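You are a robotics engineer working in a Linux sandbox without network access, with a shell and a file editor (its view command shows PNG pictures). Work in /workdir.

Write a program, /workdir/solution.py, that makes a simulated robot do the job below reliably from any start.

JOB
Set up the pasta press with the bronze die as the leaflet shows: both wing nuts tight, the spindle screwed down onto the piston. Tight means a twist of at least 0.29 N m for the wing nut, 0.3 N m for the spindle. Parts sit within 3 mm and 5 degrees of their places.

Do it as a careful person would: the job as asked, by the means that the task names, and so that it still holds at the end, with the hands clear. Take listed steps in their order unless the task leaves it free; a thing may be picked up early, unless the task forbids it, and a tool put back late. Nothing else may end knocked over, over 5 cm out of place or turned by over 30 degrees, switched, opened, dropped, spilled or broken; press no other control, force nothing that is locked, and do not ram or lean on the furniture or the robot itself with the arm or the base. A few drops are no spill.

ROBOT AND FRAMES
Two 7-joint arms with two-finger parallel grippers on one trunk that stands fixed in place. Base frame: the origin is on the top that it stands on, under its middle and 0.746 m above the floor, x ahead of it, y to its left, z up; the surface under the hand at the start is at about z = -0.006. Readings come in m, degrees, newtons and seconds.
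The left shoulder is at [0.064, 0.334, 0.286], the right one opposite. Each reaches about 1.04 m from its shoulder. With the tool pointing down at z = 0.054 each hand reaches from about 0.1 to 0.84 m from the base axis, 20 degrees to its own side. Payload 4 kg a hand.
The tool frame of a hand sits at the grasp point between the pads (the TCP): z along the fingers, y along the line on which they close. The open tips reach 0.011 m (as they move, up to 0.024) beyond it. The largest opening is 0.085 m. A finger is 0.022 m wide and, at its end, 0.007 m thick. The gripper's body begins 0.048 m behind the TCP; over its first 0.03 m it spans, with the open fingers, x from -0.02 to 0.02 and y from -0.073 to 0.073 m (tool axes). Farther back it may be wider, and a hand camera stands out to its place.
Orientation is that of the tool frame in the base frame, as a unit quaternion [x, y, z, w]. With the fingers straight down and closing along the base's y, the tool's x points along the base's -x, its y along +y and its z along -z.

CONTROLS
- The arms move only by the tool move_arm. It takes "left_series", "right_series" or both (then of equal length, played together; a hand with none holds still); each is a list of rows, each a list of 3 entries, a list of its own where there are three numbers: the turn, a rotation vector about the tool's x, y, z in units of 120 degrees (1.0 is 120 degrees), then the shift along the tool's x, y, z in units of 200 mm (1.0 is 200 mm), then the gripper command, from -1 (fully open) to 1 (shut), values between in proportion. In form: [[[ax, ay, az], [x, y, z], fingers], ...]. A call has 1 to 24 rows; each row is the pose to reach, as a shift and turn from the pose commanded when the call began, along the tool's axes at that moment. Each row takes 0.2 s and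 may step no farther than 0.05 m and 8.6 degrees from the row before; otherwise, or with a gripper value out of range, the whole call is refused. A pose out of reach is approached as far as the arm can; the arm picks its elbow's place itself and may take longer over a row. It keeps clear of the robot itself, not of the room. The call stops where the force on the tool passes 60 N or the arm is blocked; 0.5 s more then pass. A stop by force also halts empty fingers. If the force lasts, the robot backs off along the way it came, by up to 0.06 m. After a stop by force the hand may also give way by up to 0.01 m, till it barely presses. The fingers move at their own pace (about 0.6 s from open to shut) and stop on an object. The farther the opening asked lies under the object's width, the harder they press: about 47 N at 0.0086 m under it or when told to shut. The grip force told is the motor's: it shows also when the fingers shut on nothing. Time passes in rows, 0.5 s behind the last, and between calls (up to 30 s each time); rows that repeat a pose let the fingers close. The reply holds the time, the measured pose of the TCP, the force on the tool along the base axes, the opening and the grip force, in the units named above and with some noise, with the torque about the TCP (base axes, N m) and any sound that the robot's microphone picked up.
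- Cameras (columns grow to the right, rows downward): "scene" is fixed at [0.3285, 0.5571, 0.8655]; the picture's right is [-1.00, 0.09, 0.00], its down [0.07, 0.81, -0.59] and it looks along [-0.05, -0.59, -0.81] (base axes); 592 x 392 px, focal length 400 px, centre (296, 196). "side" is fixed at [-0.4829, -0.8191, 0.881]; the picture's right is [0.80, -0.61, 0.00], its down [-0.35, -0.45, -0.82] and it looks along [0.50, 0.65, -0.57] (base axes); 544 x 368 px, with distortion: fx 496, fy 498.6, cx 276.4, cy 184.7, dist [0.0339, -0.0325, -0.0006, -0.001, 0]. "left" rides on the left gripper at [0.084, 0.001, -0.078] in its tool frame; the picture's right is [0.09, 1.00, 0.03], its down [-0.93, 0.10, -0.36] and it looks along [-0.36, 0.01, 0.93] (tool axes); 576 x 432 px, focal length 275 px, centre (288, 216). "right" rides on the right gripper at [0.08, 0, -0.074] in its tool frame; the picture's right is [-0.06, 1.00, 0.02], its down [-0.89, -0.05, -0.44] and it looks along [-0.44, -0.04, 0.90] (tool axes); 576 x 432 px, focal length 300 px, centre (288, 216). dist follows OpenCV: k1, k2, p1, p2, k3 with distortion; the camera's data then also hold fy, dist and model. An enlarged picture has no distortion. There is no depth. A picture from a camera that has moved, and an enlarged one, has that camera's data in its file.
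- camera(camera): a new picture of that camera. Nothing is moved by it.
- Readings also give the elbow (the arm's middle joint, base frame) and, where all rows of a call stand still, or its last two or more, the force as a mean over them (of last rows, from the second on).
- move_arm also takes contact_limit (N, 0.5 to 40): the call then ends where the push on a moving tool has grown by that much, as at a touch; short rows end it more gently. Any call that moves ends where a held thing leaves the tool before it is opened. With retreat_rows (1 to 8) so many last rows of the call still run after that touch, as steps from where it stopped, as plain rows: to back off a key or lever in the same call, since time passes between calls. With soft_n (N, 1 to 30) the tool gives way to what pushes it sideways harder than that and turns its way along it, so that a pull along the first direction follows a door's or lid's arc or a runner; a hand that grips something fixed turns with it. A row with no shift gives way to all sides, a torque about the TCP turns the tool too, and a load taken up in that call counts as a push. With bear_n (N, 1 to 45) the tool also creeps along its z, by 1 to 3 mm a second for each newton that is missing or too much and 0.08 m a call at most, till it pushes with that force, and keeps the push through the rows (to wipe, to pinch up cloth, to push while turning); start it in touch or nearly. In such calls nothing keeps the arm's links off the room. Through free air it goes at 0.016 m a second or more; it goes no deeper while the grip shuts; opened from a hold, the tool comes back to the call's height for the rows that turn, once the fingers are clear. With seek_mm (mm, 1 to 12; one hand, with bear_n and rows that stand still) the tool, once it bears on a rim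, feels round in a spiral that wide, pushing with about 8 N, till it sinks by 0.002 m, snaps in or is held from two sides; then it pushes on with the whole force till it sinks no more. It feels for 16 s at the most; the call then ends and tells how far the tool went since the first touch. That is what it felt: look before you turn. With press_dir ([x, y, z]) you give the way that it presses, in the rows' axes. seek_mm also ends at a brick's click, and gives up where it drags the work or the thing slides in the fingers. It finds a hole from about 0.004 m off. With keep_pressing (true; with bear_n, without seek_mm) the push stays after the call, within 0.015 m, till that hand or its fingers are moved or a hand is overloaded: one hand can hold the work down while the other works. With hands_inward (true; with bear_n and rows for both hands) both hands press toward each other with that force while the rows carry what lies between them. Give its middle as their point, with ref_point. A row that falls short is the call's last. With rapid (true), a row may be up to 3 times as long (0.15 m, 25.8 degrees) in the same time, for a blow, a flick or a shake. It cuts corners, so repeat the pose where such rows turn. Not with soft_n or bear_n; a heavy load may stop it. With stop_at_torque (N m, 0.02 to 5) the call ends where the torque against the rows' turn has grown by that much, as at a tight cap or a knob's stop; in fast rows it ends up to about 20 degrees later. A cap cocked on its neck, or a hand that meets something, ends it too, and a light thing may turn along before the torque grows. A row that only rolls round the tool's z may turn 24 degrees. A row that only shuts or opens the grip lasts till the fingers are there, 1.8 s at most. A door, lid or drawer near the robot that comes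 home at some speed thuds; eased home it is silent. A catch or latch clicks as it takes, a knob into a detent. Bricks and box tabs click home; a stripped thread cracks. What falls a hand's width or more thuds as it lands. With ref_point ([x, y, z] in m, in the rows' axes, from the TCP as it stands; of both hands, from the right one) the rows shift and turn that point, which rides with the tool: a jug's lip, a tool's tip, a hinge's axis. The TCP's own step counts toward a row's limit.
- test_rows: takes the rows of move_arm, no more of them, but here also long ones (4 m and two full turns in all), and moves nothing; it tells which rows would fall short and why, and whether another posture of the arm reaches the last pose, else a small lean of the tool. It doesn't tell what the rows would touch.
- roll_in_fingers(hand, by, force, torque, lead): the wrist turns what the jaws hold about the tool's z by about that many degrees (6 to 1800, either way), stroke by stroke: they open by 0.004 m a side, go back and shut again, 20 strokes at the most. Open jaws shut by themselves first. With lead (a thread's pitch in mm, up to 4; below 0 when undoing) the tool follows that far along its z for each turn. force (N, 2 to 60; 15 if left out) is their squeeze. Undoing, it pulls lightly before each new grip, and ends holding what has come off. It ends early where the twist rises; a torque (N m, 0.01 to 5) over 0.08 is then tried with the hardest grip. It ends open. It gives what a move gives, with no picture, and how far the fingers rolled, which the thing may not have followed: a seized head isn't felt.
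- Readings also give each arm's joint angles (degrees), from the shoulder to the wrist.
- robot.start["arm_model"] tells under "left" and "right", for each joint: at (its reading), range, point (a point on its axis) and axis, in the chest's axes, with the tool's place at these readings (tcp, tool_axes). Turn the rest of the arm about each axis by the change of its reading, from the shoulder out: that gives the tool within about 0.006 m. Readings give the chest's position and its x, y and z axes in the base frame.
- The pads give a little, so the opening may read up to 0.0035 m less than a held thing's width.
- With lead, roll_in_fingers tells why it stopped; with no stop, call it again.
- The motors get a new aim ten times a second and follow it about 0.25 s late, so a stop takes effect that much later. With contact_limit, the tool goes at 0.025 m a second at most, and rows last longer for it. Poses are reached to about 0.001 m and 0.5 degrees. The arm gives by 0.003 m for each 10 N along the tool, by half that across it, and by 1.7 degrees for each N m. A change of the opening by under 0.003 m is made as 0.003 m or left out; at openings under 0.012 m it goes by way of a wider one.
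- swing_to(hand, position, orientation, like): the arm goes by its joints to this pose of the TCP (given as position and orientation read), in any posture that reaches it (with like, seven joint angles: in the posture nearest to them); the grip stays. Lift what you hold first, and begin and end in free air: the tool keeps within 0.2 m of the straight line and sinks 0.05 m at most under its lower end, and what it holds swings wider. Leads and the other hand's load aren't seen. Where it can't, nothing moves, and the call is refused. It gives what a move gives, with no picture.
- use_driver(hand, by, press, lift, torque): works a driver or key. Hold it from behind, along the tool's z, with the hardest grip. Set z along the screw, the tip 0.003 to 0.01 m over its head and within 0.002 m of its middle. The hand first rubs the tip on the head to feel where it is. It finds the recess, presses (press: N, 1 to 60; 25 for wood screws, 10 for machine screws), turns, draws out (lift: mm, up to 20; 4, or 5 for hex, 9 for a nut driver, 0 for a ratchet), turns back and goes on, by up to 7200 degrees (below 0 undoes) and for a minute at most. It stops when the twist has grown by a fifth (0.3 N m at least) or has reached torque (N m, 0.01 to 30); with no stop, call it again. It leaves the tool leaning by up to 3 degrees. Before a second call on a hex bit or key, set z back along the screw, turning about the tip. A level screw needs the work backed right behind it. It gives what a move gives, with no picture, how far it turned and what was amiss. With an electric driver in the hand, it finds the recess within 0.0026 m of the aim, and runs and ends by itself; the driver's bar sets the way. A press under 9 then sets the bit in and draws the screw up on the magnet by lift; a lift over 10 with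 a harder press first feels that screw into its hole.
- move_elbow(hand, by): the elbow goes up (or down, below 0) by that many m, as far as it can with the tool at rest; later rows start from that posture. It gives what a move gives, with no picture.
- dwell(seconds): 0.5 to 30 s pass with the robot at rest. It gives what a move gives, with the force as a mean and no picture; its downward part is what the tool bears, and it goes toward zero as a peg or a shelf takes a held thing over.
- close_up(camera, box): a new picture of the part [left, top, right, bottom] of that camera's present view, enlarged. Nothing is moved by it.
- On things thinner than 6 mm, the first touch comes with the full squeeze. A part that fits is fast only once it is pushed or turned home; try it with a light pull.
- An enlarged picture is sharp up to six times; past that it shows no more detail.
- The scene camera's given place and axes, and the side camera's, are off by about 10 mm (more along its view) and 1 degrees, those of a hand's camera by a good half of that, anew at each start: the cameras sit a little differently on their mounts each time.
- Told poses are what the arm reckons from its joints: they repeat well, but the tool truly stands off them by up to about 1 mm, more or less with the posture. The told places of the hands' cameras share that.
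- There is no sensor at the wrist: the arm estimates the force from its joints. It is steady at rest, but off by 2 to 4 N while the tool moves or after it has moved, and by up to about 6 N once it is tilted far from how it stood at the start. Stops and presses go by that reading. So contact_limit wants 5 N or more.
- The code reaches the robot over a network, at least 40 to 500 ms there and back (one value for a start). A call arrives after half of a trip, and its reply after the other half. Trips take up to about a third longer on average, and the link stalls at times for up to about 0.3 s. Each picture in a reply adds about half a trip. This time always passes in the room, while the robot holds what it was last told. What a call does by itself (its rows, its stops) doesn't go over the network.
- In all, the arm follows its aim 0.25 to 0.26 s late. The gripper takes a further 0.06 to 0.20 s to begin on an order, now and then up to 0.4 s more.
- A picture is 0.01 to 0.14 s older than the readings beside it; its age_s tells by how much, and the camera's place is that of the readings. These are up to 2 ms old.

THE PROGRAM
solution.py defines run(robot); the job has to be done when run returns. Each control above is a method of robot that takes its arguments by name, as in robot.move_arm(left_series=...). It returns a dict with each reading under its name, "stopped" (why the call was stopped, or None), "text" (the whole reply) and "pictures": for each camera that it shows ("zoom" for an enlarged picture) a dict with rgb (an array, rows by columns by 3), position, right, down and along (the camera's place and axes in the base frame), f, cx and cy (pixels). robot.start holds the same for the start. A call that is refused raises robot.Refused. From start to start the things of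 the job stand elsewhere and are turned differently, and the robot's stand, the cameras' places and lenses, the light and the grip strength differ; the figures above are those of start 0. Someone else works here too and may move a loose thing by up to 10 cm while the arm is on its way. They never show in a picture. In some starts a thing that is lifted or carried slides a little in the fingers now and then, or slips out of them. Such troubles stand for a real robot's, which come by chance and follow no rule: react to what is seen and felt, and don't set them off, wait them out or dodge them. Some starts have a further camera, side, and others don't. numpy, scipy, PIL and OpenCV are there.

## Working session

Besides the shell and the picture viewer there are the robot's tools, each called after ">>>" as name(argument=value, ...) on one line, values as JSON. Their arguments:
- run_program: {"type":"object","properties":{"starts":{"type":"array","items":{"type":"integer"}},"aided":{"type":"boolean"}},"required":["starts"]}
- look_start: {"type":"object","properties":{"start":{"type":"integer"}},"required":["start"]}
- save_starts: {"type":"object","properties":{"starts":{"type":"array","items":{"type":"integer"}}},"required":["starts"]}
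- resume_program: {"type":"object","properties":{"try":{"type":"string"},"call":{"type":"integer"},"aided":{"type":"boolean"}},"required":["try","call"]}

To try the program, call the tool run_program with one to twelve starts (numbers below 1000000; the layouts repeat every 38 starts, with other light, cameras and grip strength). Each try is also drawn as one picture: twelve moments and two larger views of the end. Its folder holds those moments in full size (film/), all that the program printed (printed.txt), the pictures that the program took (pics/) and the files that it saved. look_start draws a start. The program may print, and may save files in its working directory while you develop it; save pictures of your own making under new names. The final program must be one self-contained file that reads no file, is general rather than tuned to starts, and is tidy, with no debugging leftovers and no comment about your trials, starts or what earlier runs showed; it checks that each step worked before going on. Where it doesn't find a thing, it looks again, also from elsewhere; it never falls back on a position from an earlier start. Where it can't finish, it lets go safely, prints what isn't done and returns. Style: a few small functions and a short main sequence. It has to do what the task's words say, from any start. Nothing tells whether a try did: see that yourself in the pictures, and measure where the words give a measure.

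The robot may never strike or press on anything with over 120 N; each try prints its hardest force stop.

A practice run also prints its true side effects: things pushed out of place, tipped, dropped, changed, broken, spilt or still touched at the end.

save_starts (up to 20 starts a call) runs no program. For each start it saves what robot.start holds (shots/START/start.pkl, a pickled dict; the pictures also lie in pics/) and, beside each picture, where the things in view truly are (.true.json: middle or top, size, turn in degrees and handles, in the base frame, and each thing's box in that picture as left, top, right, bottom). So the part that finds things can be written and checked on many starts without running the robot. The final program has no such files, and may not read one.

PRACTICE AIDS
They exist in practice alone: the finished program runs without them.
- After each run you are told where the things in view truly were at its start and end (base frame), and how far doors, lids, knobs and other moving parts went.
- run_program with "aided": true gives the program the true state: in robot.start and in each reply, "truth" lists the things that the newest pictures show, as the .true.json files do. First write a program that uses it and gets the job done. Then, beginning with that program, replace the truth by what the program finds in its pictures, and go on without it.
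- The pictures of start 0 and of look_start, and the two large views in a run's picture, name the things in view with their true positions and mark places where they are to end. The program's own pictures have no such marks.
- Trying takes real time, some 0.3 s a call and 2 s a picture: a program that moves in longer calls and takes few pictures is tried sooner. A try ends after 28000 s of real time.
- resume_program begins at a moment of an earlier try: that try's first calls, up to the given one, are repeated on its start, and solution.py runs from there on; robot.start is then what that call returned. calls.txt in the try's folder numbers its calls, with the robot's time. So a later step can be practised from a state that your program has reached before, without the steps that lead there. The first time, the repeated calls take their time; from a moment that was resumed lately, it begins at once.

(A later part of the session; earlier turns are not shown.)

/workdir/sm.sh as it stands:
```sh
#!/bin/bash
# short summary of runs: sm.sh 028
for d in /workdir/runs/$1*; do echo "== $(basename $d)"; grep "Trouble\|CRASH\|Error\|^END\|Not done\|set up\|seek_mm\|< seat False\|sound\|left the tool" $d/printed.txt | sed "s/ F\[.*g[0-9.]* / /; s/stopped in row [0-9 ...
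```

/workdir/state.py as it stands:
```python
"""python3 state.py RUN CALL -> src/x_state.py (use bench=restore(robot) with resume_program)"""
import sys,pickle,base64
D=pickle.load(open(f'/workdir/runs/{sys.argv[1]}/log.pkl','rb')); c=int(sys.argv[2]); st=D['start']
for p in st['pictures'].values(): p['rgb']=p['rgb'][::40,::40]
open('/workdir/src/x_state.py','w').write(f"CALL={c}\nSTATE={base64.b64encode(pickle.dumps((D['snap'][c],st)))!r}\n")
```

>>> run_program(starts=[0,1,3,4,5,6])

```text
start 0: the program ran to its end; ended at 1505 s after 689 calls; force stops 0; side effects: none; picture: runs/028_start0/film.png
truly, at the start (base frame, m): bronze die middle [0.089, 0.075, 0.001], turned 174.0 degrees; loaded barrel middle [0.406, 0.305, 0.03], turned 147.0 degrees; piston middle [0.391, 0.14, 0.011], turned 81.0 degrees; yoke middle [0.38, -0.106, 0.008], turned -52.0 degrees; wing nut middle [0.248, -0.236, 0.037], turned -178.0 degrees; wing nut middle [0.243, -0.284, 0.037], turned 12.0 degrees; spindle middle [0.173, -0.332, 0.004], turned 64.0 degrees; flour bag middle [0.552, -0.428, 0.093]; leaflet middle [0.588, 0.045, 0.12], turned -100.0 degrees; flour bag middle [0.565, -0.576, 0.093]; parts block middle [0.245, -0.209, 0.014], turned -75.0 degrees; steel ribbon die middle [0.377, 0.222, 0.001], turned -55.0 degrees
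truly, at the end (base frame, m): bronze die middle [0.253, 0.061, 0.049], turned -152.0 degrees; loaded barrel middle [0.253, 0.061, 0.084], turned 101.0 degrees; piston middle [0.253, 0.062, 0.114], turned 57.0 degrees; yoke middle [0.253, 0.061, 0.134], turned 84.0 degrees; wing nut middle [0.259, 0.114, 0.142], turned -169.0 degrees; wing nut middle [0.248, 0.008, 0.142], turned 159.0 degrees; spindle middle [0.079, 0.203, 0.004], turned -160.0 degrees; flour bag middle [0.552, -0.428, 0.093]; flour bag middle [0.565, -0.576, 0.093]; parts block middle [0.245, -0.209, 0.014], turned -75.0 degrees

start 1: the program ran to its end; ended at 349 s after 207 calls; force stops 0; side effects: none; picture: runs/028_start1/film.png
truly, at the start (base frame, m): bronze die middle [0.419, -0.081, 0.006], turned 151.0 degrees; loaded barrel middle [0.399, 0.246, 0.037], turned -69.0 degrees; piston middle [0.156, -0.075, 0.017], turned -129.0 degrees; yoke middle [0.047, -0.136, 0.014], turned 173.0 degrees; wing nut middle [0.268, -0.397, 0.045], turned 45.0 degrees; wing nut middle [0.267, -0.447, 0.045], turned -50.0 degrees; spindle middle [0.382, -0.299, 0.044], turned -92.0 degrees; leaflet middle [0.601, -0.046, 0.136], turned -101.0 degrees; flour bag middle [0.58, -0.698, 0.104], turned -133.0 degrees; flour bag middle [0.583, -0.535, 0.104], turned -62.0 degrees; steel ribbon die middle [0.338, 0.075, 0.006], turned -90.0 degrees; parts block middle [0.276, -0.362, 0.02], turned -94.0 degrees; almond biscuit bag middle [0.577, -0.957, 0.1], turned -102.0 degrees
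truly, at the end (base frame, m): bronze die middle [0.278, -0.07, 0.058], turned 162.0 degrees; loaded barrel middle [0.399, 0.246, 0.037], turned -69.0 degrees; piston middle [0.156, -0.075, 0.017], turned -129.0 degrees; yoke middle [0.047, -0.136, 0.014], turned 173.0 degrees; wing nut middle [0.268, -0.397, 0.045], turned 45.0 degrees; wing nut middle [0.267, -0.447, 0.045], turned -50.0 degrees; spindle middle [0.382, -0.299, 0.044], turned -92.0 degrees; flour bag middle [0.583, -0.535, 0.104], turned -62.0 degrees; flour bag middle [0.58, -0.698, 0.104], turned -133.0 degrees; parts block middle [0.276, -0.362, 0.02], turned -94.0 degrees

start 3: the program ran to its end; ended at 294 s after 136 calls; force stops 0; side effects: none; picture: runs/028_start3/film.png
truly, at the start (base frame, m): bronze die middle [0.214, 0.377, 0.0], turned 8.0 degrees; loaded barrel middle [0.344, 0.187, 0.029], turned 168.0 degrees; piston middle [0.43, 0.34, 0.01], turned 29.0 degrees; yoke middle [0.058, -0.134, 0.007], turned 164.0 degrees; wing nut middle [0.34, -0.152, 0.036], turned 151.0 degrees; wing nut middle [0.329, -0.232, 0.036], turned -33.0 degrees; spindle middle [0.319, 0.096, 0.004], turned -130.0 degrees; leaflet middle [0.561, -0.024, 0.133], turned -93.0 degrees; parts block middle [0.343, -0.16, 0.013], turned -92.0 degrees; steel ribbon die middle [0.333, 0.303, 0.0], turned -130.0 degrees
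truly, at the end (base frame, m): bronze die middle [0.069, 0.151, 0.0], turned 37.0 degrees; loaded barrel middle [0.344, 0.187, 0.029], turned 168.0 degrees; piston middle [0.43, 0.34, 0.01], turned 29.0 degrees; yoke middle [0.058, -0.134, 0.007], turned 164.0 degrees; wing nut middle [0.34, -0.152, 0.036], turned 151.0 degrees; wing nut middle [0.329, -0.232, 0.036], turned -33.0 degrees; spindle middle [0.319, 0.096, 0.004], turned -130.0 degrees; flour bag middle [0.584, -0.351, 0.098]; flour bag middle [0.551, -0.526, 0.098]; parts block middle [0.343, -0.16, 0.013], turned -92.0 degrees; steel ribbon die middle [0.333, 0.303, 0.0], turned -130.0 degrees

start 4: the program ran to its end; ended at 1632 s after 992 calls; force stops 0; side effects: none; picture: runs/028_start4/film.png
truly, at the start (base frame, m): bronze die middle [0.395, 0.077, 0.004], turned -78.0 degrees; loaded barrel middle [0.28, 0.335, 0.035], turned -153.0 degrees; piston middle [0.073, 0.199, 0.015], turned -35.0 degrees; yoke middle [0.09, -0.14, 0.012], turned 88.0 degrees; wing nut middle [0.383, -0.196, 0.043], turned 125.0 degrees; wing nut middle [0.385, -0.257, 0.043], turned -23.0 degrees; spindle middle [0.334, -0.081, 0.042], turned -64.0 degrees; steel ribbon die middle [0.394, 0.267, 0.004], turned -120.0 degrees; parts block middle [0.38, -0.186, 0.018], turned -72.0 degrees; leaflet middle [0.593, 0.011, 0.123], turned -88.0 degrees
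truly, at the end (base frame, m): bronze die middle [0.395, 0.077, 0.004], turned -78.0 degrees; loaded barrel middle [0.28, 0.335, 0.035], turned -153.0 degrees; piston middle [0.073, 0.199, 0.015], turned -35.0 degrees; yoke middle [0.09, -0.14, 0.012], turned 88.0 degrees; wing nut middle [0.383, -0.196, 0.043], turned 125.0 degrees; wing nut middle [0.385, -0.257, 0.043], turned -23.0 degrees; spindle middle [0.334, -0.081, 0.042], turned -64.0 degrees; flour bag middle [0.613, -0.322, 0.088]; flour bag middle [0.613, -0.461, 0.088]; parts block middle [0.38, -0.186, 0.018], turned -72.0 degrees

start 5: the program ran to its end; ended at 1621 s after 885 calls; force stops 0; side effects: none; picture: runs/028_start5/film.png
truly, at the start (base frame, m): bronze die middle [0.196, 0.18, 0.007], turned -25.0 degrees; loaded barrel middle [0.53, 0.296, 0.037], turned -63.0 degrees; piston middle [0.377, 0.342, 0.018], turned -166.0 degrees; yoke middle [0.449, 0.013, 0.015], turned 38.0 degrees; wing nut middle [0.406, -0.207, 0.045], turned 176.0 degrees; wing nut middle [0.407, -0.262, 0.045], turned -146.0 degrees; spindle middle [0.206, -0.243, 0.011], turned -175.0 degrees; parts block middle [0.426, -0.192, 0.021], turned -91.0 degrees; steel ribbon die middle [0.408, 0.258, 0.007], turned -43.0 degrees; leaflet middle [0.655, -0.052, 0.125], turned -94.0 degrees
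truly, at the end (base frame, m): bronze die middle [0.329, 0.049, 0.057], turned -54.0 degrees; loaded barrel middle [0.329, 0.048, 0.092], turned -112.0 degrees; piston middle [0.329, 0.048, 0.124], turned 149.0 degrees; yoke middle [0.329, 0.049, 0.144], turned 88.0 degrees; wing nut middle [0.331, 0.104, 0.152], turned 57.0 degrees; wing nut middle [0.328, -0.006, 0.152], turned -142.0 degrees; spindle middle [0.329, 0.049, 0.201], turned -74.0 degrees; parts block middle [0.426, -0.192, 0.021], turned -91.0 degrees; steel ribbon die middle [0.408, 0.258, 0.007], turned -43.0 degrees

start 6: the program ran to its end; ended at 394 s after 244 calls; force stops 0; side effects: none; picture: runs/028_start6/film.png
truly, at the start (base frame, m): bronze die middle [0.107, 0.144, 0.007], turned -86.0 degrees; loaded barrel middle [0.382, 0.041, 0.039], turned -177.0 degrees; piston middle [0.261, 0.357, 0.018], turned 72.0 degrees; yoke middle [0.159, -0.281, 0.015], turned 111.0 degrees; wing nut middle [0.359, -0.166, 0.046], turned 123.0 degrees; wing nut middle [0.349, -0.213, 0.046], turned 65.0 degrees; spindle middle [0.292, -0.22, 0.046], turned 89.0 degrees; leaflet middle [0.549, 0.167, 0.126], turned -92.0 degrees; parts block middle [0.373, -0.163, 0.021], turned -94.0 degrees; flour bag middle [0.61, -0.335, 0.101]; steel ribbon die middle [0.301, 0.208, 0.007], turned -108.0 degrees
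truly, at the end (base frame, m): bronze die middle [0.237, 0.075, 0.059], turned -126.0 degrees; loaded barrel middle [0.237, 0.075, 0.096], turned 172.0 degrees; piston middle [0.237, 0.075, 0.128], turned -42.0 degrees; yoke middle [0.159, -0.281, 0.015], turned 111.0 degrees; wing nut middle [0.359, -0.166, 0.046], turned 123.0 degrees; wing nut middle [0.349, -0.213, 0.046], turned 65.0 degrees; spindle middle [0.292, -0.22, 0.046], turned 89.0 degrees; flour bag middle [0.61, -0.335, 0.101]; flour bag middle [0.622, -0.493, 0.101]; parts block middle [0.373, -0.163, 0.021], turned -94.0 degrees
```

```bash
cd /workdir; ./sm.sh 028
```

```text
== 028_start0
Trouble: the wing nut does not run down its thread
Trouble: the spindle is no longer where it was
Trouble: the spindle cannot be gripped
Trouble: the spindle cannot be gripped
Trouble: the spindle cannot be gripped
Trouble: the spindle cannot be gripped
Trouble: the spindle cannot be gripped
Not done: start the spindle; tighten the spindle
END c689 t1505 r1424
6.97 3.67 1.03 0.87 -0.17 6.49 2.89 1.10 1.06 1.03 1.28 0.06 0.73 0.07 0.38 
bronze die [ 0.1 -0.6 50.9] 0.8;barrel [-0.1 -0.3 55.9] 0.2;piston [ 0.3 0.5 108. ] 0.8;yoke [ 0.6 0.1 132.7] 0.3;wing nut [ 56.7 -0.6 145.1] 0.0;wing nut [-55.7 -0.4 145.5] 0.0;
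== 028_start1
Trouble: the bronze die is no longer where it was
   c123 t212 r {} [381.1 -149.5 179.7 yaw 24.7 tilt 179.3] left the tool; the commanded pose is now the 
Trouble: the right arm stopped:  the held thing left the tool; the commanded pose is now the measured one
Trouble: the barrel is no longer where it was
Trouble: the barrel is no longer where it was
Trouble: the barrel is no longer where it was
Trouble: the barrel is no longer where it was
Trouble: the barrel is no longer where it was
Trouble: the barrel is no longer where it was
Not done: put on the barrel; push in the piston; put on the yoke; start the first wing nut; run down the first wing nut; start the second wing nut; ti
END c207 t349 r325

bronze die [ 0.4 -0.2 51.3] 0.1;
== 028_start3
Trouble: the right arm stopped: out of reach
Trouble: the right arm stopped: out of reach
Trouble: the right arm stopped: out of reach
Trouble: the right arm stopped: out of reach
Trouble: the right arm stopped: out of reach
Trouble: the right arm stopped: out of reach
Trouble: the right arm stopped: out of reach
Trouble: the right arm stopped: out of reach
Trouble: the right arm stopped: out of reach
Not done: put in the bronze die; put on the barrel; push in the piston; put on the yoke; start the first wing nut; run down the first wing nut; start 
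END c136 t294 r268


== 028_start4
Trouble: the wing nut was not found
Trouble: the wing nut was not found
Trouble: the wing nut was not found
Trouble: the wing nut was not found
Trouble: the wing nut was not found
Trouble: the wing nut was not found
Not done: find the parts; put in the bronze die; put on the barrel; push in the piston; put on the yoke; start the first wing nut; run down the first 
END c992 t1632 r1379


== 028_start5
   c170 t272 l seek42 [328.9 47.9 151.1 yaw -45.7 tilt 178.4]  it sank and bears again, or is held from two sides; the comm {'the left tool went since
Trouble: the spindle is not seated
   c650 t1250 l {} [329.0 48.5 290.5 yaw -78.8 tilt 178.6] left the tool; the commanded pose is now the  
Trouble: the left arm stopped:  the held thing left the tool; the commanded pose is now the measured one
Trouble: the spindle was not found
Trouble: the spindle was not found
Trouble: the spindle was not found
Trouble: the spindle cannot be gripped
Not done: start the spindle; tighten the spindle
END c885 t1621 r1556
7.50 2.63 0.73 1.09 0.30 7.66 3.47 1.37 0.55 0.19 0.29 -0.22 
bronze die [-0. -0.3 50.4] 0.7;barrel [-1.3 -0.2 56.2] 0.3;piston [ -1.8 0.3 109. ] 0.9;yoke [ -0.1 0.6 129.6] 0.7;wing nut [ 56. 0.8 141.4] 0.0;wing nut [-56.2 0.3 143. ] 0.0;
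== 028_start6
   c122 t206 r seek12 [237.5 75.9 79.3 yaw 48.2 tilt 178.7]  it sank and bears again, or is held from two sides; the com {'the right tool went since t
   c201 t339 r seek42 [237.7 76.1 146.6 yaw 62.3 tilt 179.9]  it sank and bears again, or is held from two sides; the com {'the right tool went since 
Trouble: the yoke cannot be gripped
Trouble: the yoke cannot be gripped
Trouble: the yoke cannot be gripped
Trouble: the yoke cannot be gripped
Trouble: the yoke cannot be gripped
Trouble: the yoke cannot be gripped
Not done: put on the yoke; start the first wing nut; run down the first wing nut; start the second wing nut; tighten the second wing nut; tighten the 
END c244 t394 r388

bronze die [ 0.1 0.5 50.7] 0.3;barrel [-0.2 0.3 56.4] 0.0;piston [ -0.2 0.4 108.4] 0.3;
```

```bash
cd /workdir && wc -l src/*.py && cat build.py ed.py sm.sh lg.sh res.sh
```

```text
   85 src/a_head.py
  171 src/b_shapes.py
  206 src/c_vision.py
  177 src/d_arm.py
   79 src/dev.py
  186 src/e_bench.py
  188 src/f_handling.py
  168 src/g_job.py
   12 src/x_exp.py
    5 src/x_res.py
    2 src/x_state.py
 1279 total
import sys,glob
parts=sorted(glob.glob('/workdir/src/[a-w]_*.py'))+[f'/workdir/src/{n}.py' for n in sys.argv[1:]]
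open('/workdir/solution.py','w').write(''.join(open(p).read() for p in parts).rstrip()+'\n')
def sub(path,a,b,n=1):
    path='/workdir/src/'+path+'.py'; s=open(path).read(); assert s.count(a)>=1,(path,a); open(path,'w').write(s.replace(a,b) if n==0 else s.replace(a,b,n))
def cut(path,a,z,b):
    """replace from a up to (not including) z"""
    path='/workdir/src/'+path+'.py'; s=open(path).read(); i=s.index(a); j=s.index(z,i+1); open(path,'w').write(s[:i]+b+s[j:])
#!/bin/bash
# short summary of runs: sm.sh 028
for d in /workdir/runs/$1*; do echo "== $(basename $d)"; grep "Trouble\|CRASH\|Error\|^END\|Not done\|set up\|seek_mm\|< seat False\|sound\|left the tool" $d/printed.txt | sed "s/ F\[.*g[0-9.]* / /; s/stopped in row [0-9]* ([a-z]* hand)://; s/{'bear_n': \([0-9]*\), 'seek_mm': 4}/seek\1/" | cut -c1-150; grep "^< gauge" $d/printed.txt | awk '{printf "%.2f ",$3*1000} END{print ""}'; grep ^BUILT $d/printed.txt | cut -c7- | tr -s ' ' | tr '\n' ';'; echo; done
#!/bin/bash
# compact log view: lg.sh RUN [extra grep -v pattern]
grep -v "find \|stand p\|^  File\|^    [a-z~^ ]\|^< plan\|^> let_go\|^> plan${2:+\\|$2}" /workdir/runs/$1/printed.txt | sed "s/stopped in row \([0-9]*\) ([a-z]* hand): the force on the tool changed.*/STOP\1/; s/ s=[01]\.[0-9]*//; s/{'contact_limit': 8}/cl/; s/ yaw / y/g; s/ tilt / t/g" | sed "s/{'bear_n': 5, 'stop_at_torque': 0.35}/tw/; s/stopped in row \([0-9]*\) ([a-z]* hand): the torque grew.*/TORQ\1/" | cut -c1-190
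#!/bin/bash
# res.sh RUN CALL FROM [TO]: build for resume_program at step FROM
cd /workdir; python3 state.py $1 $2 && echo "FROM,TO=$3,${4:-99}" >> src/x_state.py && python3 build.py x_state x_res dev
```

```bash
cd /workdir && cat src/a_head.py src/b_shapes.py src/c_vision.py
```

```text
"""Sets up the pasta press: die, barrel, piston, yoke, two wing nuts, spindle.

Things are found by matching the edges of simple shape models in the pictures of the hand
cameras, which are first calibrated on the press's stand. Poses are 4 x 4 matrices in the
base frame. Lengths are in metres and angles in degrees; shapes are given in millimetres.
"""
import contextlib
import functools
import itertools
from dataclasses import dataclass, field, replace

import cv2
import numpy as np
from numpy.linalg import inv, norm
from scipy.spatial import ConvexHull
from scipy.spatial.transform import Rotation

MM = 0.001
BOTH = (1, -1)


class Trouble(Exception):
    """A step did not work."""


# ---------------------------------------------------------------- poses

def shift(x=0.0, y=0.0, z=0.0):
    pose = np.eye(4)
    pose[:3, 3] = x, y, z
    return pose


def turn(axes, *angles):
    """Turns about the named axes, each carried along by the turns before it."""
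    pose = np.eye(4)
    for axis, angle in zip(axes, np.radians(angles)):
        i, j = {"x": (1, 2), "y": (2, 0), "z": (0, 1)}[axis]
        cos, sin = np.cos(angle), np.sin(angle)
        pose[:, [i, j]] = pose[:, [i, j]] @ [[cos, -sin], [sin, cos]]
    return pose


def make_pose(position, rotation):
    pose = shift(*position)
    pose[:3, :3] = rotation.as_matrix()
    return pose


def from_vector(vector):
    return make_pose(vector[:3], Rotation.from_rotvec(vector[3:], degrees=True))


def to_vector(pose):
    return np.r_[pose[:3, 3], Rotation.from_matrix(pose[:3, :3]).as_rotvec(degrees=True)]


def apply(pose, points):
    return np.asarray(points) @ pose[:3, :3].T + pose[:3, 3]


def apart(a, b):
    return norm(a[:3, 3] - b[:3, 3])


def tilt(pose):
    return np.degrees(np.arccos(np.clip(pose[2, 2], -1, 1)))


def pointing_down(point, yaw, pitch=0.0):
    return shift(*point) @ turn("zy", yaw, 180 + pitch)


def stride(start, end, step=0.035, angle=8.0):
    """How many rows the way from start to end takes."""
    way = to_vector(inv(start) @ end)
    return max(norm(way[:3]) / step, norm(way[3:]) / angle)


def line(start, end, step=0.04, angle=8.4):
    """Evenly spaced poses after start, up to end."""
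    way, count = to_vector(inv(start) @ end), int(stride(start, end, step, angle)) + 1
    return [start @ from_vector(way * k / count) for k in range(1, count + 1)]


# ---------------------------------------------------------------- shapes

# A colour is a range of hues and a range of saturations.
BRASS, BRONZE, WOOD = (27, 65, 0.25, 1), (15, 62, 0.25, 1), (5, 35, 0.2, 1)
PAINT, GREY = (-55, 32, 0.17, 1), (-180, 180, 0, 0.2)


@dataclass(eq=False)
class Solid:
    """A profile of (radius, height) pairs swept round a rectangle with these half sides."""
    profile: list
    core: tuple = (0, 0)
    at: tuple = (0, 0, 0)
    lean: float = 0
    colour: tuple = None
    hole: bool = False

    def __post_init__(self):
        self.radii, self.levels = np.transpose(self.profile).astype(float)
        self.frame = shift(*self.at) @ turn("y", self.lean)

    def distance(self, points):
        points = apply(inv(self.frame), points)
        x, y = abs(points[..., 0]) - self.core[0], abs(points[..., 1]) - self.core[1]
        z = points[..., 2]
        side = np.hypot(np.maximum(x, 0), np.maximum(y, 0)) + np.minimum(np.maximum(x, y), 0)
        side -= np.interp(z, self.levels, self.radii)
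        ends = np.maximum(self.levels[0] - z, z - self.levels[-1])
        return np.where(ends < 0.1, side, np.inf) if self.hole else np.maximum(side, ends)

    def ring(self, radius, level):
        """Short strokes (pairs of points) round the solid at one level."""
        angles = (np.arange(129) + 0.5) * np.pi / 64
        circle = np.c_[np.cos(angles), np.sin(angles)]
        outline = radius * circle + self.core * np.sign(circle)
        arc = np.r_[0, np.cumsum(norm(np.diff(outline, axis=0), axis=1))]
        stops = np.linspace(0, arc[-1], 4 * int(1.2 * arc[-1] ** 0.5), endpoint=False)[:, None] + [0, 0.1]
        return np.dstack([*(np.interp(stops, arc, side) for side in outline.T), np.full(stops.shape, level)])

    def rims(self):
        return apply(self.frame, np.vstack([self.ring(*corner) for corner in self.profile]))

    def edges(self, eye):
        """The rims, and the flanks that a round solid shows to the eye."""
        x, y, _ = apply(inv(self.frame), eye)
        strokes = [self.rims]
        for (radius, low), (_, high) in itertools.pairwise(self.profile):
            if self.hole or any(self.core) or high - low < 4 or np.hypot(x, y) <= radius:
                continue
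            for angle in np.arctan2(y, x) + np.arccos(radius / np.hypot(x, y)) * np.array([1, -1]):
                heights = np.arange(low + 1.5, high - 1, 2.5)[:, None, None] + [[0], [0.1]]
                foot = radius * np.array([np.cos(angle), np.sin(angle), 0])
                strokes.append(apply(self.frame, foot + heights * [0, 0, 1]))
        return np.vstack(strokes)


class Ball(Solid):
    def distance(self, points):
        return norm(points - self.at, axis=-1) - self.radii[0]

    def edges(self, eye):
        facing = Rotation.align_vectors([eye - self.at], [[0, 0, 1]])[0]
        return apply(make_pose(self.at, facing), self.ring(*self.profile[0]))


class Plate(Solid):
    """A convex outline of (x, z) corners, as thick as the core is wide."""

    def sides(self):
        return ConvexHull(self.profile).equations.T

    def distance(self, points):
        return np.maximum((points[..., ::2] @ self.sides[:2] + self.sides[2]).max(axis=-1), abs(points[..., 1]) - self.core[1])

    def rims(self):
        corners = np.arange(len(self.profile))
        stops = np.arange(0.1, len(corners), 0.2)[:, None] + [0, 0.01]
        x, z = (np.interp(stops, corners, side, period=len(corners)) for side in (self.radii, self.levels))
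        return np.vstack([np.dstack([x, np.full(x.shape, s * self.core[1]), z]) for s in BOTH])


def box(half_x, half_y, low, high, corner=0.5, **options):
    return Solid([(corner, low), (corner, high)], (half_x - corner, half_y - corner), **options)


def rod(radius, *levels, **options):
    return Solid([(radius, level) for level in levels], **options)


WING = [(7, 2), (14, 6), (20.4, 13.5), (20.4, 21.3), (15.2, 22.5), (7, 11.5)]
SHAPES = {
    "stand": [box(84, 48, 0, 7, 10), box(70, 38, 44, 56, 8, colour=PAINT),
              Solid([(21, 44), (21, 51), (25.5, 51), (25.5, 54.5), (26.6, 56)], hole=True),
              *(Solid([(4, 56), (4, 152), (3, 153.5)], at=(56 * s, 0, 0)) for s in BOTH),
              *(rod(7, 7, 8, at=(72 * s, 36 * t, 0)) for s in BOTH for t in BOTH)],
    "bronze die": [Solid([(25, 0), (25, 13.1), (24.1, 14)], colour=BRONZE)],
    "steel die": [Solid([(25, 0), (25, 13.1), (24.1, 14)], colour=GREY)],
    "barrel": [Solid([(30, 0), (30, 12), (27, 15), (27, 70), (28, 71), (28, 76)], colour=BRASS),
               Solid([(23.4, 51), (23.4, 74.7), (24.7, 76)], hole=True)],
    "piston": [rod(23, 0, 11, colour=GREY), Solid([(7, 11), (7, 34.5), (5.5, 36)])],
    "yoke": [box(68, 22, 0, 12, 9, colour=PAINT), rod(15, 12, 29.5, colour=BRASS), rod(8, 0, 29.5, hole=True),
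             *(rod(4.3, 0, 12, at=(56 * s, 0, 0), hole=True) for s in BOTH)],
    "wing nut": [Solid([(8.5, 0), (8.5, 11.2), (7.8, 12)], colour=BRASS), rod(4.3, 0, 12, hole=True),
                 *(Plate(np.array(WING) * (s, 1), (0, 1.7), colour=BRASS) for s in BOTH)],
    "spindle": [Solid([(5.5, 0), (7.5, 2), (7.5, 70)], colour=GREY), rod(13, 70.5, 89.5, colour=BRASS),
                rod(4.5, -37, 37, at=(0, 0, 80), lean=90),
                *(Ball([(7, 0)], at=(42 * s, 0, 80)) for s in BOTH)],
    "block": [box(95, 32, 0, 34, 3, colour=WOOD)],
    "leaflet": [box(141, 200, -2, 0, at=(66, 0, 125), lean=-62),
                box(33, 56, -10, 0, at=(21, -95, 40), lean=-62, colour=PAINT)],
}


@dataclass(eq=False)
class Thing:
    """A shape of some size at some pose."""
    name: str
    pose: np.ndarray = field(default_factory=shift)
    size: float = 1.0
    solids: list = None

    def __post_init__(self):
        self.solids = self.solids or SHAPES[self.name]

    @property
    def frame(self):
        """Takes the shape's millimetres to the base frame."""
        return self.pose @ np.diag([self.size * MM] * 3 + [1])

    def spot(self, x=0, y=0, z=0):
        return self.pose @ shift(*np.array([x, y, z]) * self.size * MM)

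    def at(self, pose):
        return replace(self, pose=pose)

    def points(self):
        return apply(self.frame, np.vstack([solid.rims[:, 0] for solid in self.solids]))

    def middle(self):
        points = self.points()
        return (points.min(axis=0) + points.max(axis=0)) / 2

    def distance(self, points):
        points = apply(inv(self.frame), points)
        body = np.min([solid.distance(points) for solid in self.solids if not solid.hole], axis=0)
        holes = [-solid.distance(points) for solid in self.solids if solid.hole]
        return np.max([body, *holes], axis=0) * self.size * MM

    def edges(self, eye, others=()):
        """The strokes along the edges that the eye can see past the thing itself and the others."""
        strokes = apply(self.frame, np.vstack([s.edges(apply(inv(self.frame), eye)) for s in self.solids]))
        lengths = np.geomspace(5e-4, min(0.15, 0.6 * norm(eye - strokes.mean(axis=(0, 1)))), 50)
        for thing in (self, *others):
            sight = eye - strokes[:, :1]
            rays = strokes[:, :1] + sight / norm(sight, axis=2, keepdims=True) * lengths[:, None]
            strokes = strokes[(thing.distance(rays) > -0.1 * MM).all(axis=1)]
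        return strokes


def gap(thing, others):
    """The least distance between a thing and any of the others."""
    points, least = thing.points(), 1.0
    for other in others:
        distance = other.distance(points).min()
        least = min(least, distance, thing.distance(other.points()).min() if distance < 0.04 else 1.0)
    return least


# ---------------------------------------------------------------- vision

FRAME = np.array([576, 432])


def edge_field(image):
    """The edges of an image as complex numbers: twice their angle, with a strength of 0 to 1."""
    slope = (cv2.Sobel(image, -1, 1, 0) + 1j * cv2.Sobel(image, -1, 0, 1)) / 8
    edges = -(slope ** 2).mean(axis=2)
    return edges * (1 / (abs(edges) + (0.012 * (image.mean(axis=2) + 40)) ** 2))


def sample(image, pixels, outside=0.0):
    return cv2.remap(image, pixels.astype(np.float32), None, cv2.INTER_LINEAR, borderValue=[outside] * 3)


def has_colour(image, colour):
    hue, saturation, _ = cv2.split(cv2.cvtColor(image, cv2.COLOR_RGB2HSV))
    hue = (hue + 180) % 360 - 180
    return (colour[0] <= hue) & (hue <= colour[1]) & (colour[2] <= saturation) & (saturation <= colour[3])


def directions(strokes):
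    """The directions of strokes in their first two coordinates, as complex numbers."""
    along = (strokes[:, 1, :2] - strokes[:, 0, :2]) @ [1, 1j]
    return along / (abs(along) + 1e-12)


def told_pose(data):
    return make_pose(data["position"], Rotation.from_matrix(np.c_[data["right"], data["down"], data["along"]]))


class Picture:
    """A picture from a hand's camera, with its colour cast taken out."""

    def __init__(self, data, arm):
        self.arm, self.hand, self.told = arm, arm.hand, told_pose(data)
        self.focal, self.centre = data["f"], np.array([data["cx"], data["cy"]]) - 0.5
        self.image = cv2.GaussianBlur((data["rgb"] / arm.cast).astype(np.float32), (0, 0), 0.9)

    @property
    def camera(self):
        return self.told @ self.arm.camera_error

    def project(self, points):
        points = apply(inv(self.camera), points)
        return self.centre + self.focal * points[..., :2] / np.maximum(points[..., 2:], 0.01)

    def scenery(self):
        """The image with the fingers blanked out."""
        image = self.image.copy()
        for solid in self.hand.solids[-8:]:
            corners = self.project(apply(self.hand.frame, solid.rims[:, 0]))
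            cv2.fillConvexPoly(image, cv2.convexHull(corners.astype(np.int32)), [np.nan] * 3)
        return image


class Map:
    """The pictures laid onto level planes, in which things are sought by their shape from above."""

    def __init__(self, pictures, middle, reach, cell):
        self.pictures, self.cell, self.floor = pictures, cell, middle[2]
        sides = [centre + np.arange(-half, half, cell) for centre, half in zip(middle, reach)]
        self.grid = np.dstack(np.meshgrid(*sides, self.floor))
        self.layer = functools.cache(self.layer)

    def layer(self, level, colour):
        """The mean edges, or the mean share of a colour, so many double cells over the floor."""
        total, count = 0, 0
        for picture in self.pictures:
            image = sample(picture.scenery, picture.project(self.grid + [0, 0, 2 * level * self.cell]), np.nan)
            edges = edge_field(image)
            seen = np.isfinite(edges)
            total = total + np.where(seen, has_colour(np.nan_to_num(image), colour) if colour else edges, 0)
            count = count + seen
        return (total / np.maximum(count, 1)).astype(np.float32 if colour else np.complex64)

    def gather(self, cells, points, colour=None):
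        """What the layers hold at the points (columns) of a shape that is put at each of the cells (rows)."""
        height, width, _ = self.grid.shape
        steps = np.rint(points / self.cell / [1, 1, 2]).astype(int)
        return np.transpose([self.layer(z, colour).take(cells + y * width + x, mode="clip") for x, y, z in steps])

    def free_cells(self, others):
        """The cells on the grey table top, ahead of the robot, that none of the others covers."""
        free = ((cv2.blur(self.layer(0, GREY), [round(0.25 / self.cell)] * 2) > 0.4) & (self.grid[..., 0] > 0)).astype(np.uint8)
        for other in others:
            corners = (other.points() - self.grid[0, 0])[:, :2] / self.cell
            cv2.fillConvexPoly(free, cv2.convexHull(corners.astype(np.int32)), 0)
        return np.flatnonzero(free)

    def find(self, thing, poses, others=()):
        """Tries the poses at all cells clear of the others; gives the best score and the thing as found."""
        grid = self.grid.reshape(-1, 3)
        free = self.free_cells(others)
        best = 0.0, thing
        for face, yaws in poses:
            shape = thing.at(face)
            strokes = shape.edges(np.array([0, 0, 3.0]))
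            strokes = strokes[::len(strokes) // 150 + 1]
            patches = colour_patches(shape)
            for yaw in yaws:
                spin = turn("z", yaw)
                cells, shares = free, np.ones(len(free))
                for colour, points in patches.items():
                    shares = shares * self.gather(cells, apply(spin, points), colour).mean(axis=1) ** (1 / len(patches))
                    cells, shares = cells[shares > 0.4], shares[shares > 0.4]
                turned = apply(spin, strokes)
                scores = shares ** 0.5 * (self.gather(cells, turned[:, 0]) @ directions(turned).conj() ** 2).real / len(turned)
                if scores.max(initial=0) > best[0]:
                    best = scores.max(), thing.at(shift(*grid[cells[scores.argmax()]]) @ spin @ face)
        return best


def colour_patches(thing):
    """For each colour of a thing, a dozen points that show it from above."""
    low, high = thing.points().min(axis=0), thing.points().max(axis=0)
    places = np.random.default_rng(0).uniform(low, high, (500, 1, 3)) * [1, 1, 0]
    columns = places + np.linspace(high[2], low[2], 60)[:, None] * [0, 0, 1]
    inside = thing.distance(columns) < -MM
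    tops = columns[np.arange(len(columns)), inside.argmax(axis=1)][inside.any(axis=1)]
    patches = {}
    for colour in (BRASS, BRONZE, PAINT, WOOD, GREY):
        within = [s.distance(apply(inv(thing.frame), tops)) < 0 for s in thing.solids if s.colour == colour]
        if np.any(within):
            patches[colour] = tops[np.any(within, axis=0)][:12]
    return patches


class Outline:
    """The edges of a thing that one picture should show."""

    def __init__(self, thing, picture, others):
        strokes = thing.edges(picture.camera[:3, 3], [picture.hand, *others])
        strokes = strokes[(abs(picture.project(strokes[:, 0]) - FRAME / 2) < FRAME / 2 - 4).all(axis=1)]
        self.thing, self.picture, self.strokes = thing, picture, apply(inv(thing.frame), strokes)
        self.zoom = picture.focal / apart(thing.pose, picture.camera)
        self.along = directions(picture.project(strokes))
        self.across = np.c_[self.along.imag, -self.along.real]

    def pixels(self):
        return self.picture.project(apply(self.thing.frame, self.strokes[:, 0]))

    def agreement(self, slides=np.zeros((1, 2)), blur=0.7):
        """How well the picture's edges run along the outline, for each slide of it."""
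        edges = edge_field(self.picture.image)
        edges = cv2.GaussianBlur(np.dstack([edges.real, edges.imag]), (0, 0), blur) @ [1, 1j]
        at = np.clip(np.rint(self.pixels() + slides[:, None]), 0, FRAME - 1).astype(int)
        return (edges[at[..., 1], at[..., 0]] @ self.along.conj() ** 2).real / len(self.along)

    def rough_misses(self, slack):
        """The misses across the edges, and their weights, from the best slide of the whole outline."""
        steps = np.linspace(-slack, slack, 31) * self.zoom
        slides = np.array(list(itertools.product(steps, steps)))
        best = slides[self.agreement(slides, max(0.7, 0.6 * (steps[1] - steps[0]))).argmax()]
        return self.across @ best, np.ones(len(self.across))

    def fine_misses(self, spread):
        """The misses across the edges, and their weights, from the sharp changes near each stroke."""
        spread = max(spread * self.zoom, 0.7)
        steps = np.arange(-int(6 * spread) - 4, int(6 * spread) + 5) / 2
        cuts = sample(self.picture.image, self.pixels()[:, None] + self.across[:, None] * steps[:, None])
        change = norm(cuts[:, 2:] - cuts[:, :-2], axis=2) / (cuts.mean(axis=(1, 2))[:, None] + 40)
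        before, peak, after = change[:, :-2], change[:, 1:-1], change[:, 2:]
        places = steps[2:-2] + 0.25 * np.clip((after - before) / np.maximum(2 * peak - before - after, 1e-6), -1, 1)
        weights = ((peak >= before) & (peak > after)) * peak ** 3 / (peak ** 2 + 0.036 ** 2)
        weights = weights * np.exp(-0.5 * (places / spread) ** 2)
        total = weights.sum(axis=1) + 1e-9
        return (weights * places).sum(axis=1) / total, total / (total + 0.03)


def fit(thing, pictures, freedom, slack, others=(), pivot=None):
    """Moves a thing onto its edges in the pictures and tells how well they agree, from 0 to 1.

    freedom: how far it may shift (3) and turn (3) in the pivot's axes, how much its size may change,
    and how far the camera may shift (3) and turn (3) on its mount. slack: how far off it may be.
    """
    freedom = np.r_[freedom, np.zeros(13 - len(freedom))]
    free, arm = np.flatnonzero(freedom), pictures[0].arm
    pose, size, camera_error = thing.pose, thing.size, arm.camera_error
    pivot = shift(*pose[:3, 3]) if pivot is None else pivot

    def adopt(values):
        change = np.zeros(13)
        change[free] = values * freedom[free]
        thing.pose, thing.size = pivot @ from_vector(change[:6]) @ inv(pivot) @ pose, size + change[6]
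        arm.camera_error = camera_error @ from_vector(change[7:])
        return np.concatenate([(o.pixels() * o.across).sum(axis=1) for o in outlines])

    values, unit = np.zeros(len(free)), np.eye(len(free))
    for spreads in ([0], [1.5, 1.5, 1, 1, 0.7, 0.7], [0.5] * 4 + [0.3] * 6):
        outlines = [o for o in (Outline(thing, p, others) for p in pictures) if len(o.strokes) > 20]
        if not outlines:
            return 0.0
        for spread in np.array(spreads) * MM:
            misses, weights = np.hstack([o.fine_misses(spread) if spread else o.rough_misses(slack) for o in outlines])
            noise = np.concatenate([np.full(len(o.strokes), 2 * np.hypot(o.zoom * (spread or MM), 0.7)) for o in outlines])
            weights = np.sqrt(weights) / noise
            here = adopt(values)
            slopes = np.transpose([(adopt(values + 1e-3 * axis) - here) / 1e-3 * weights for axis in unit])
            values += np.linalg.lstsq(np.r_[slopes, unit], np.r_[misses * weights, -values], rcond=None)[0]
            adopt(values)
    return float(np.mean([o.agreement()[0] for o in outlines]))
```

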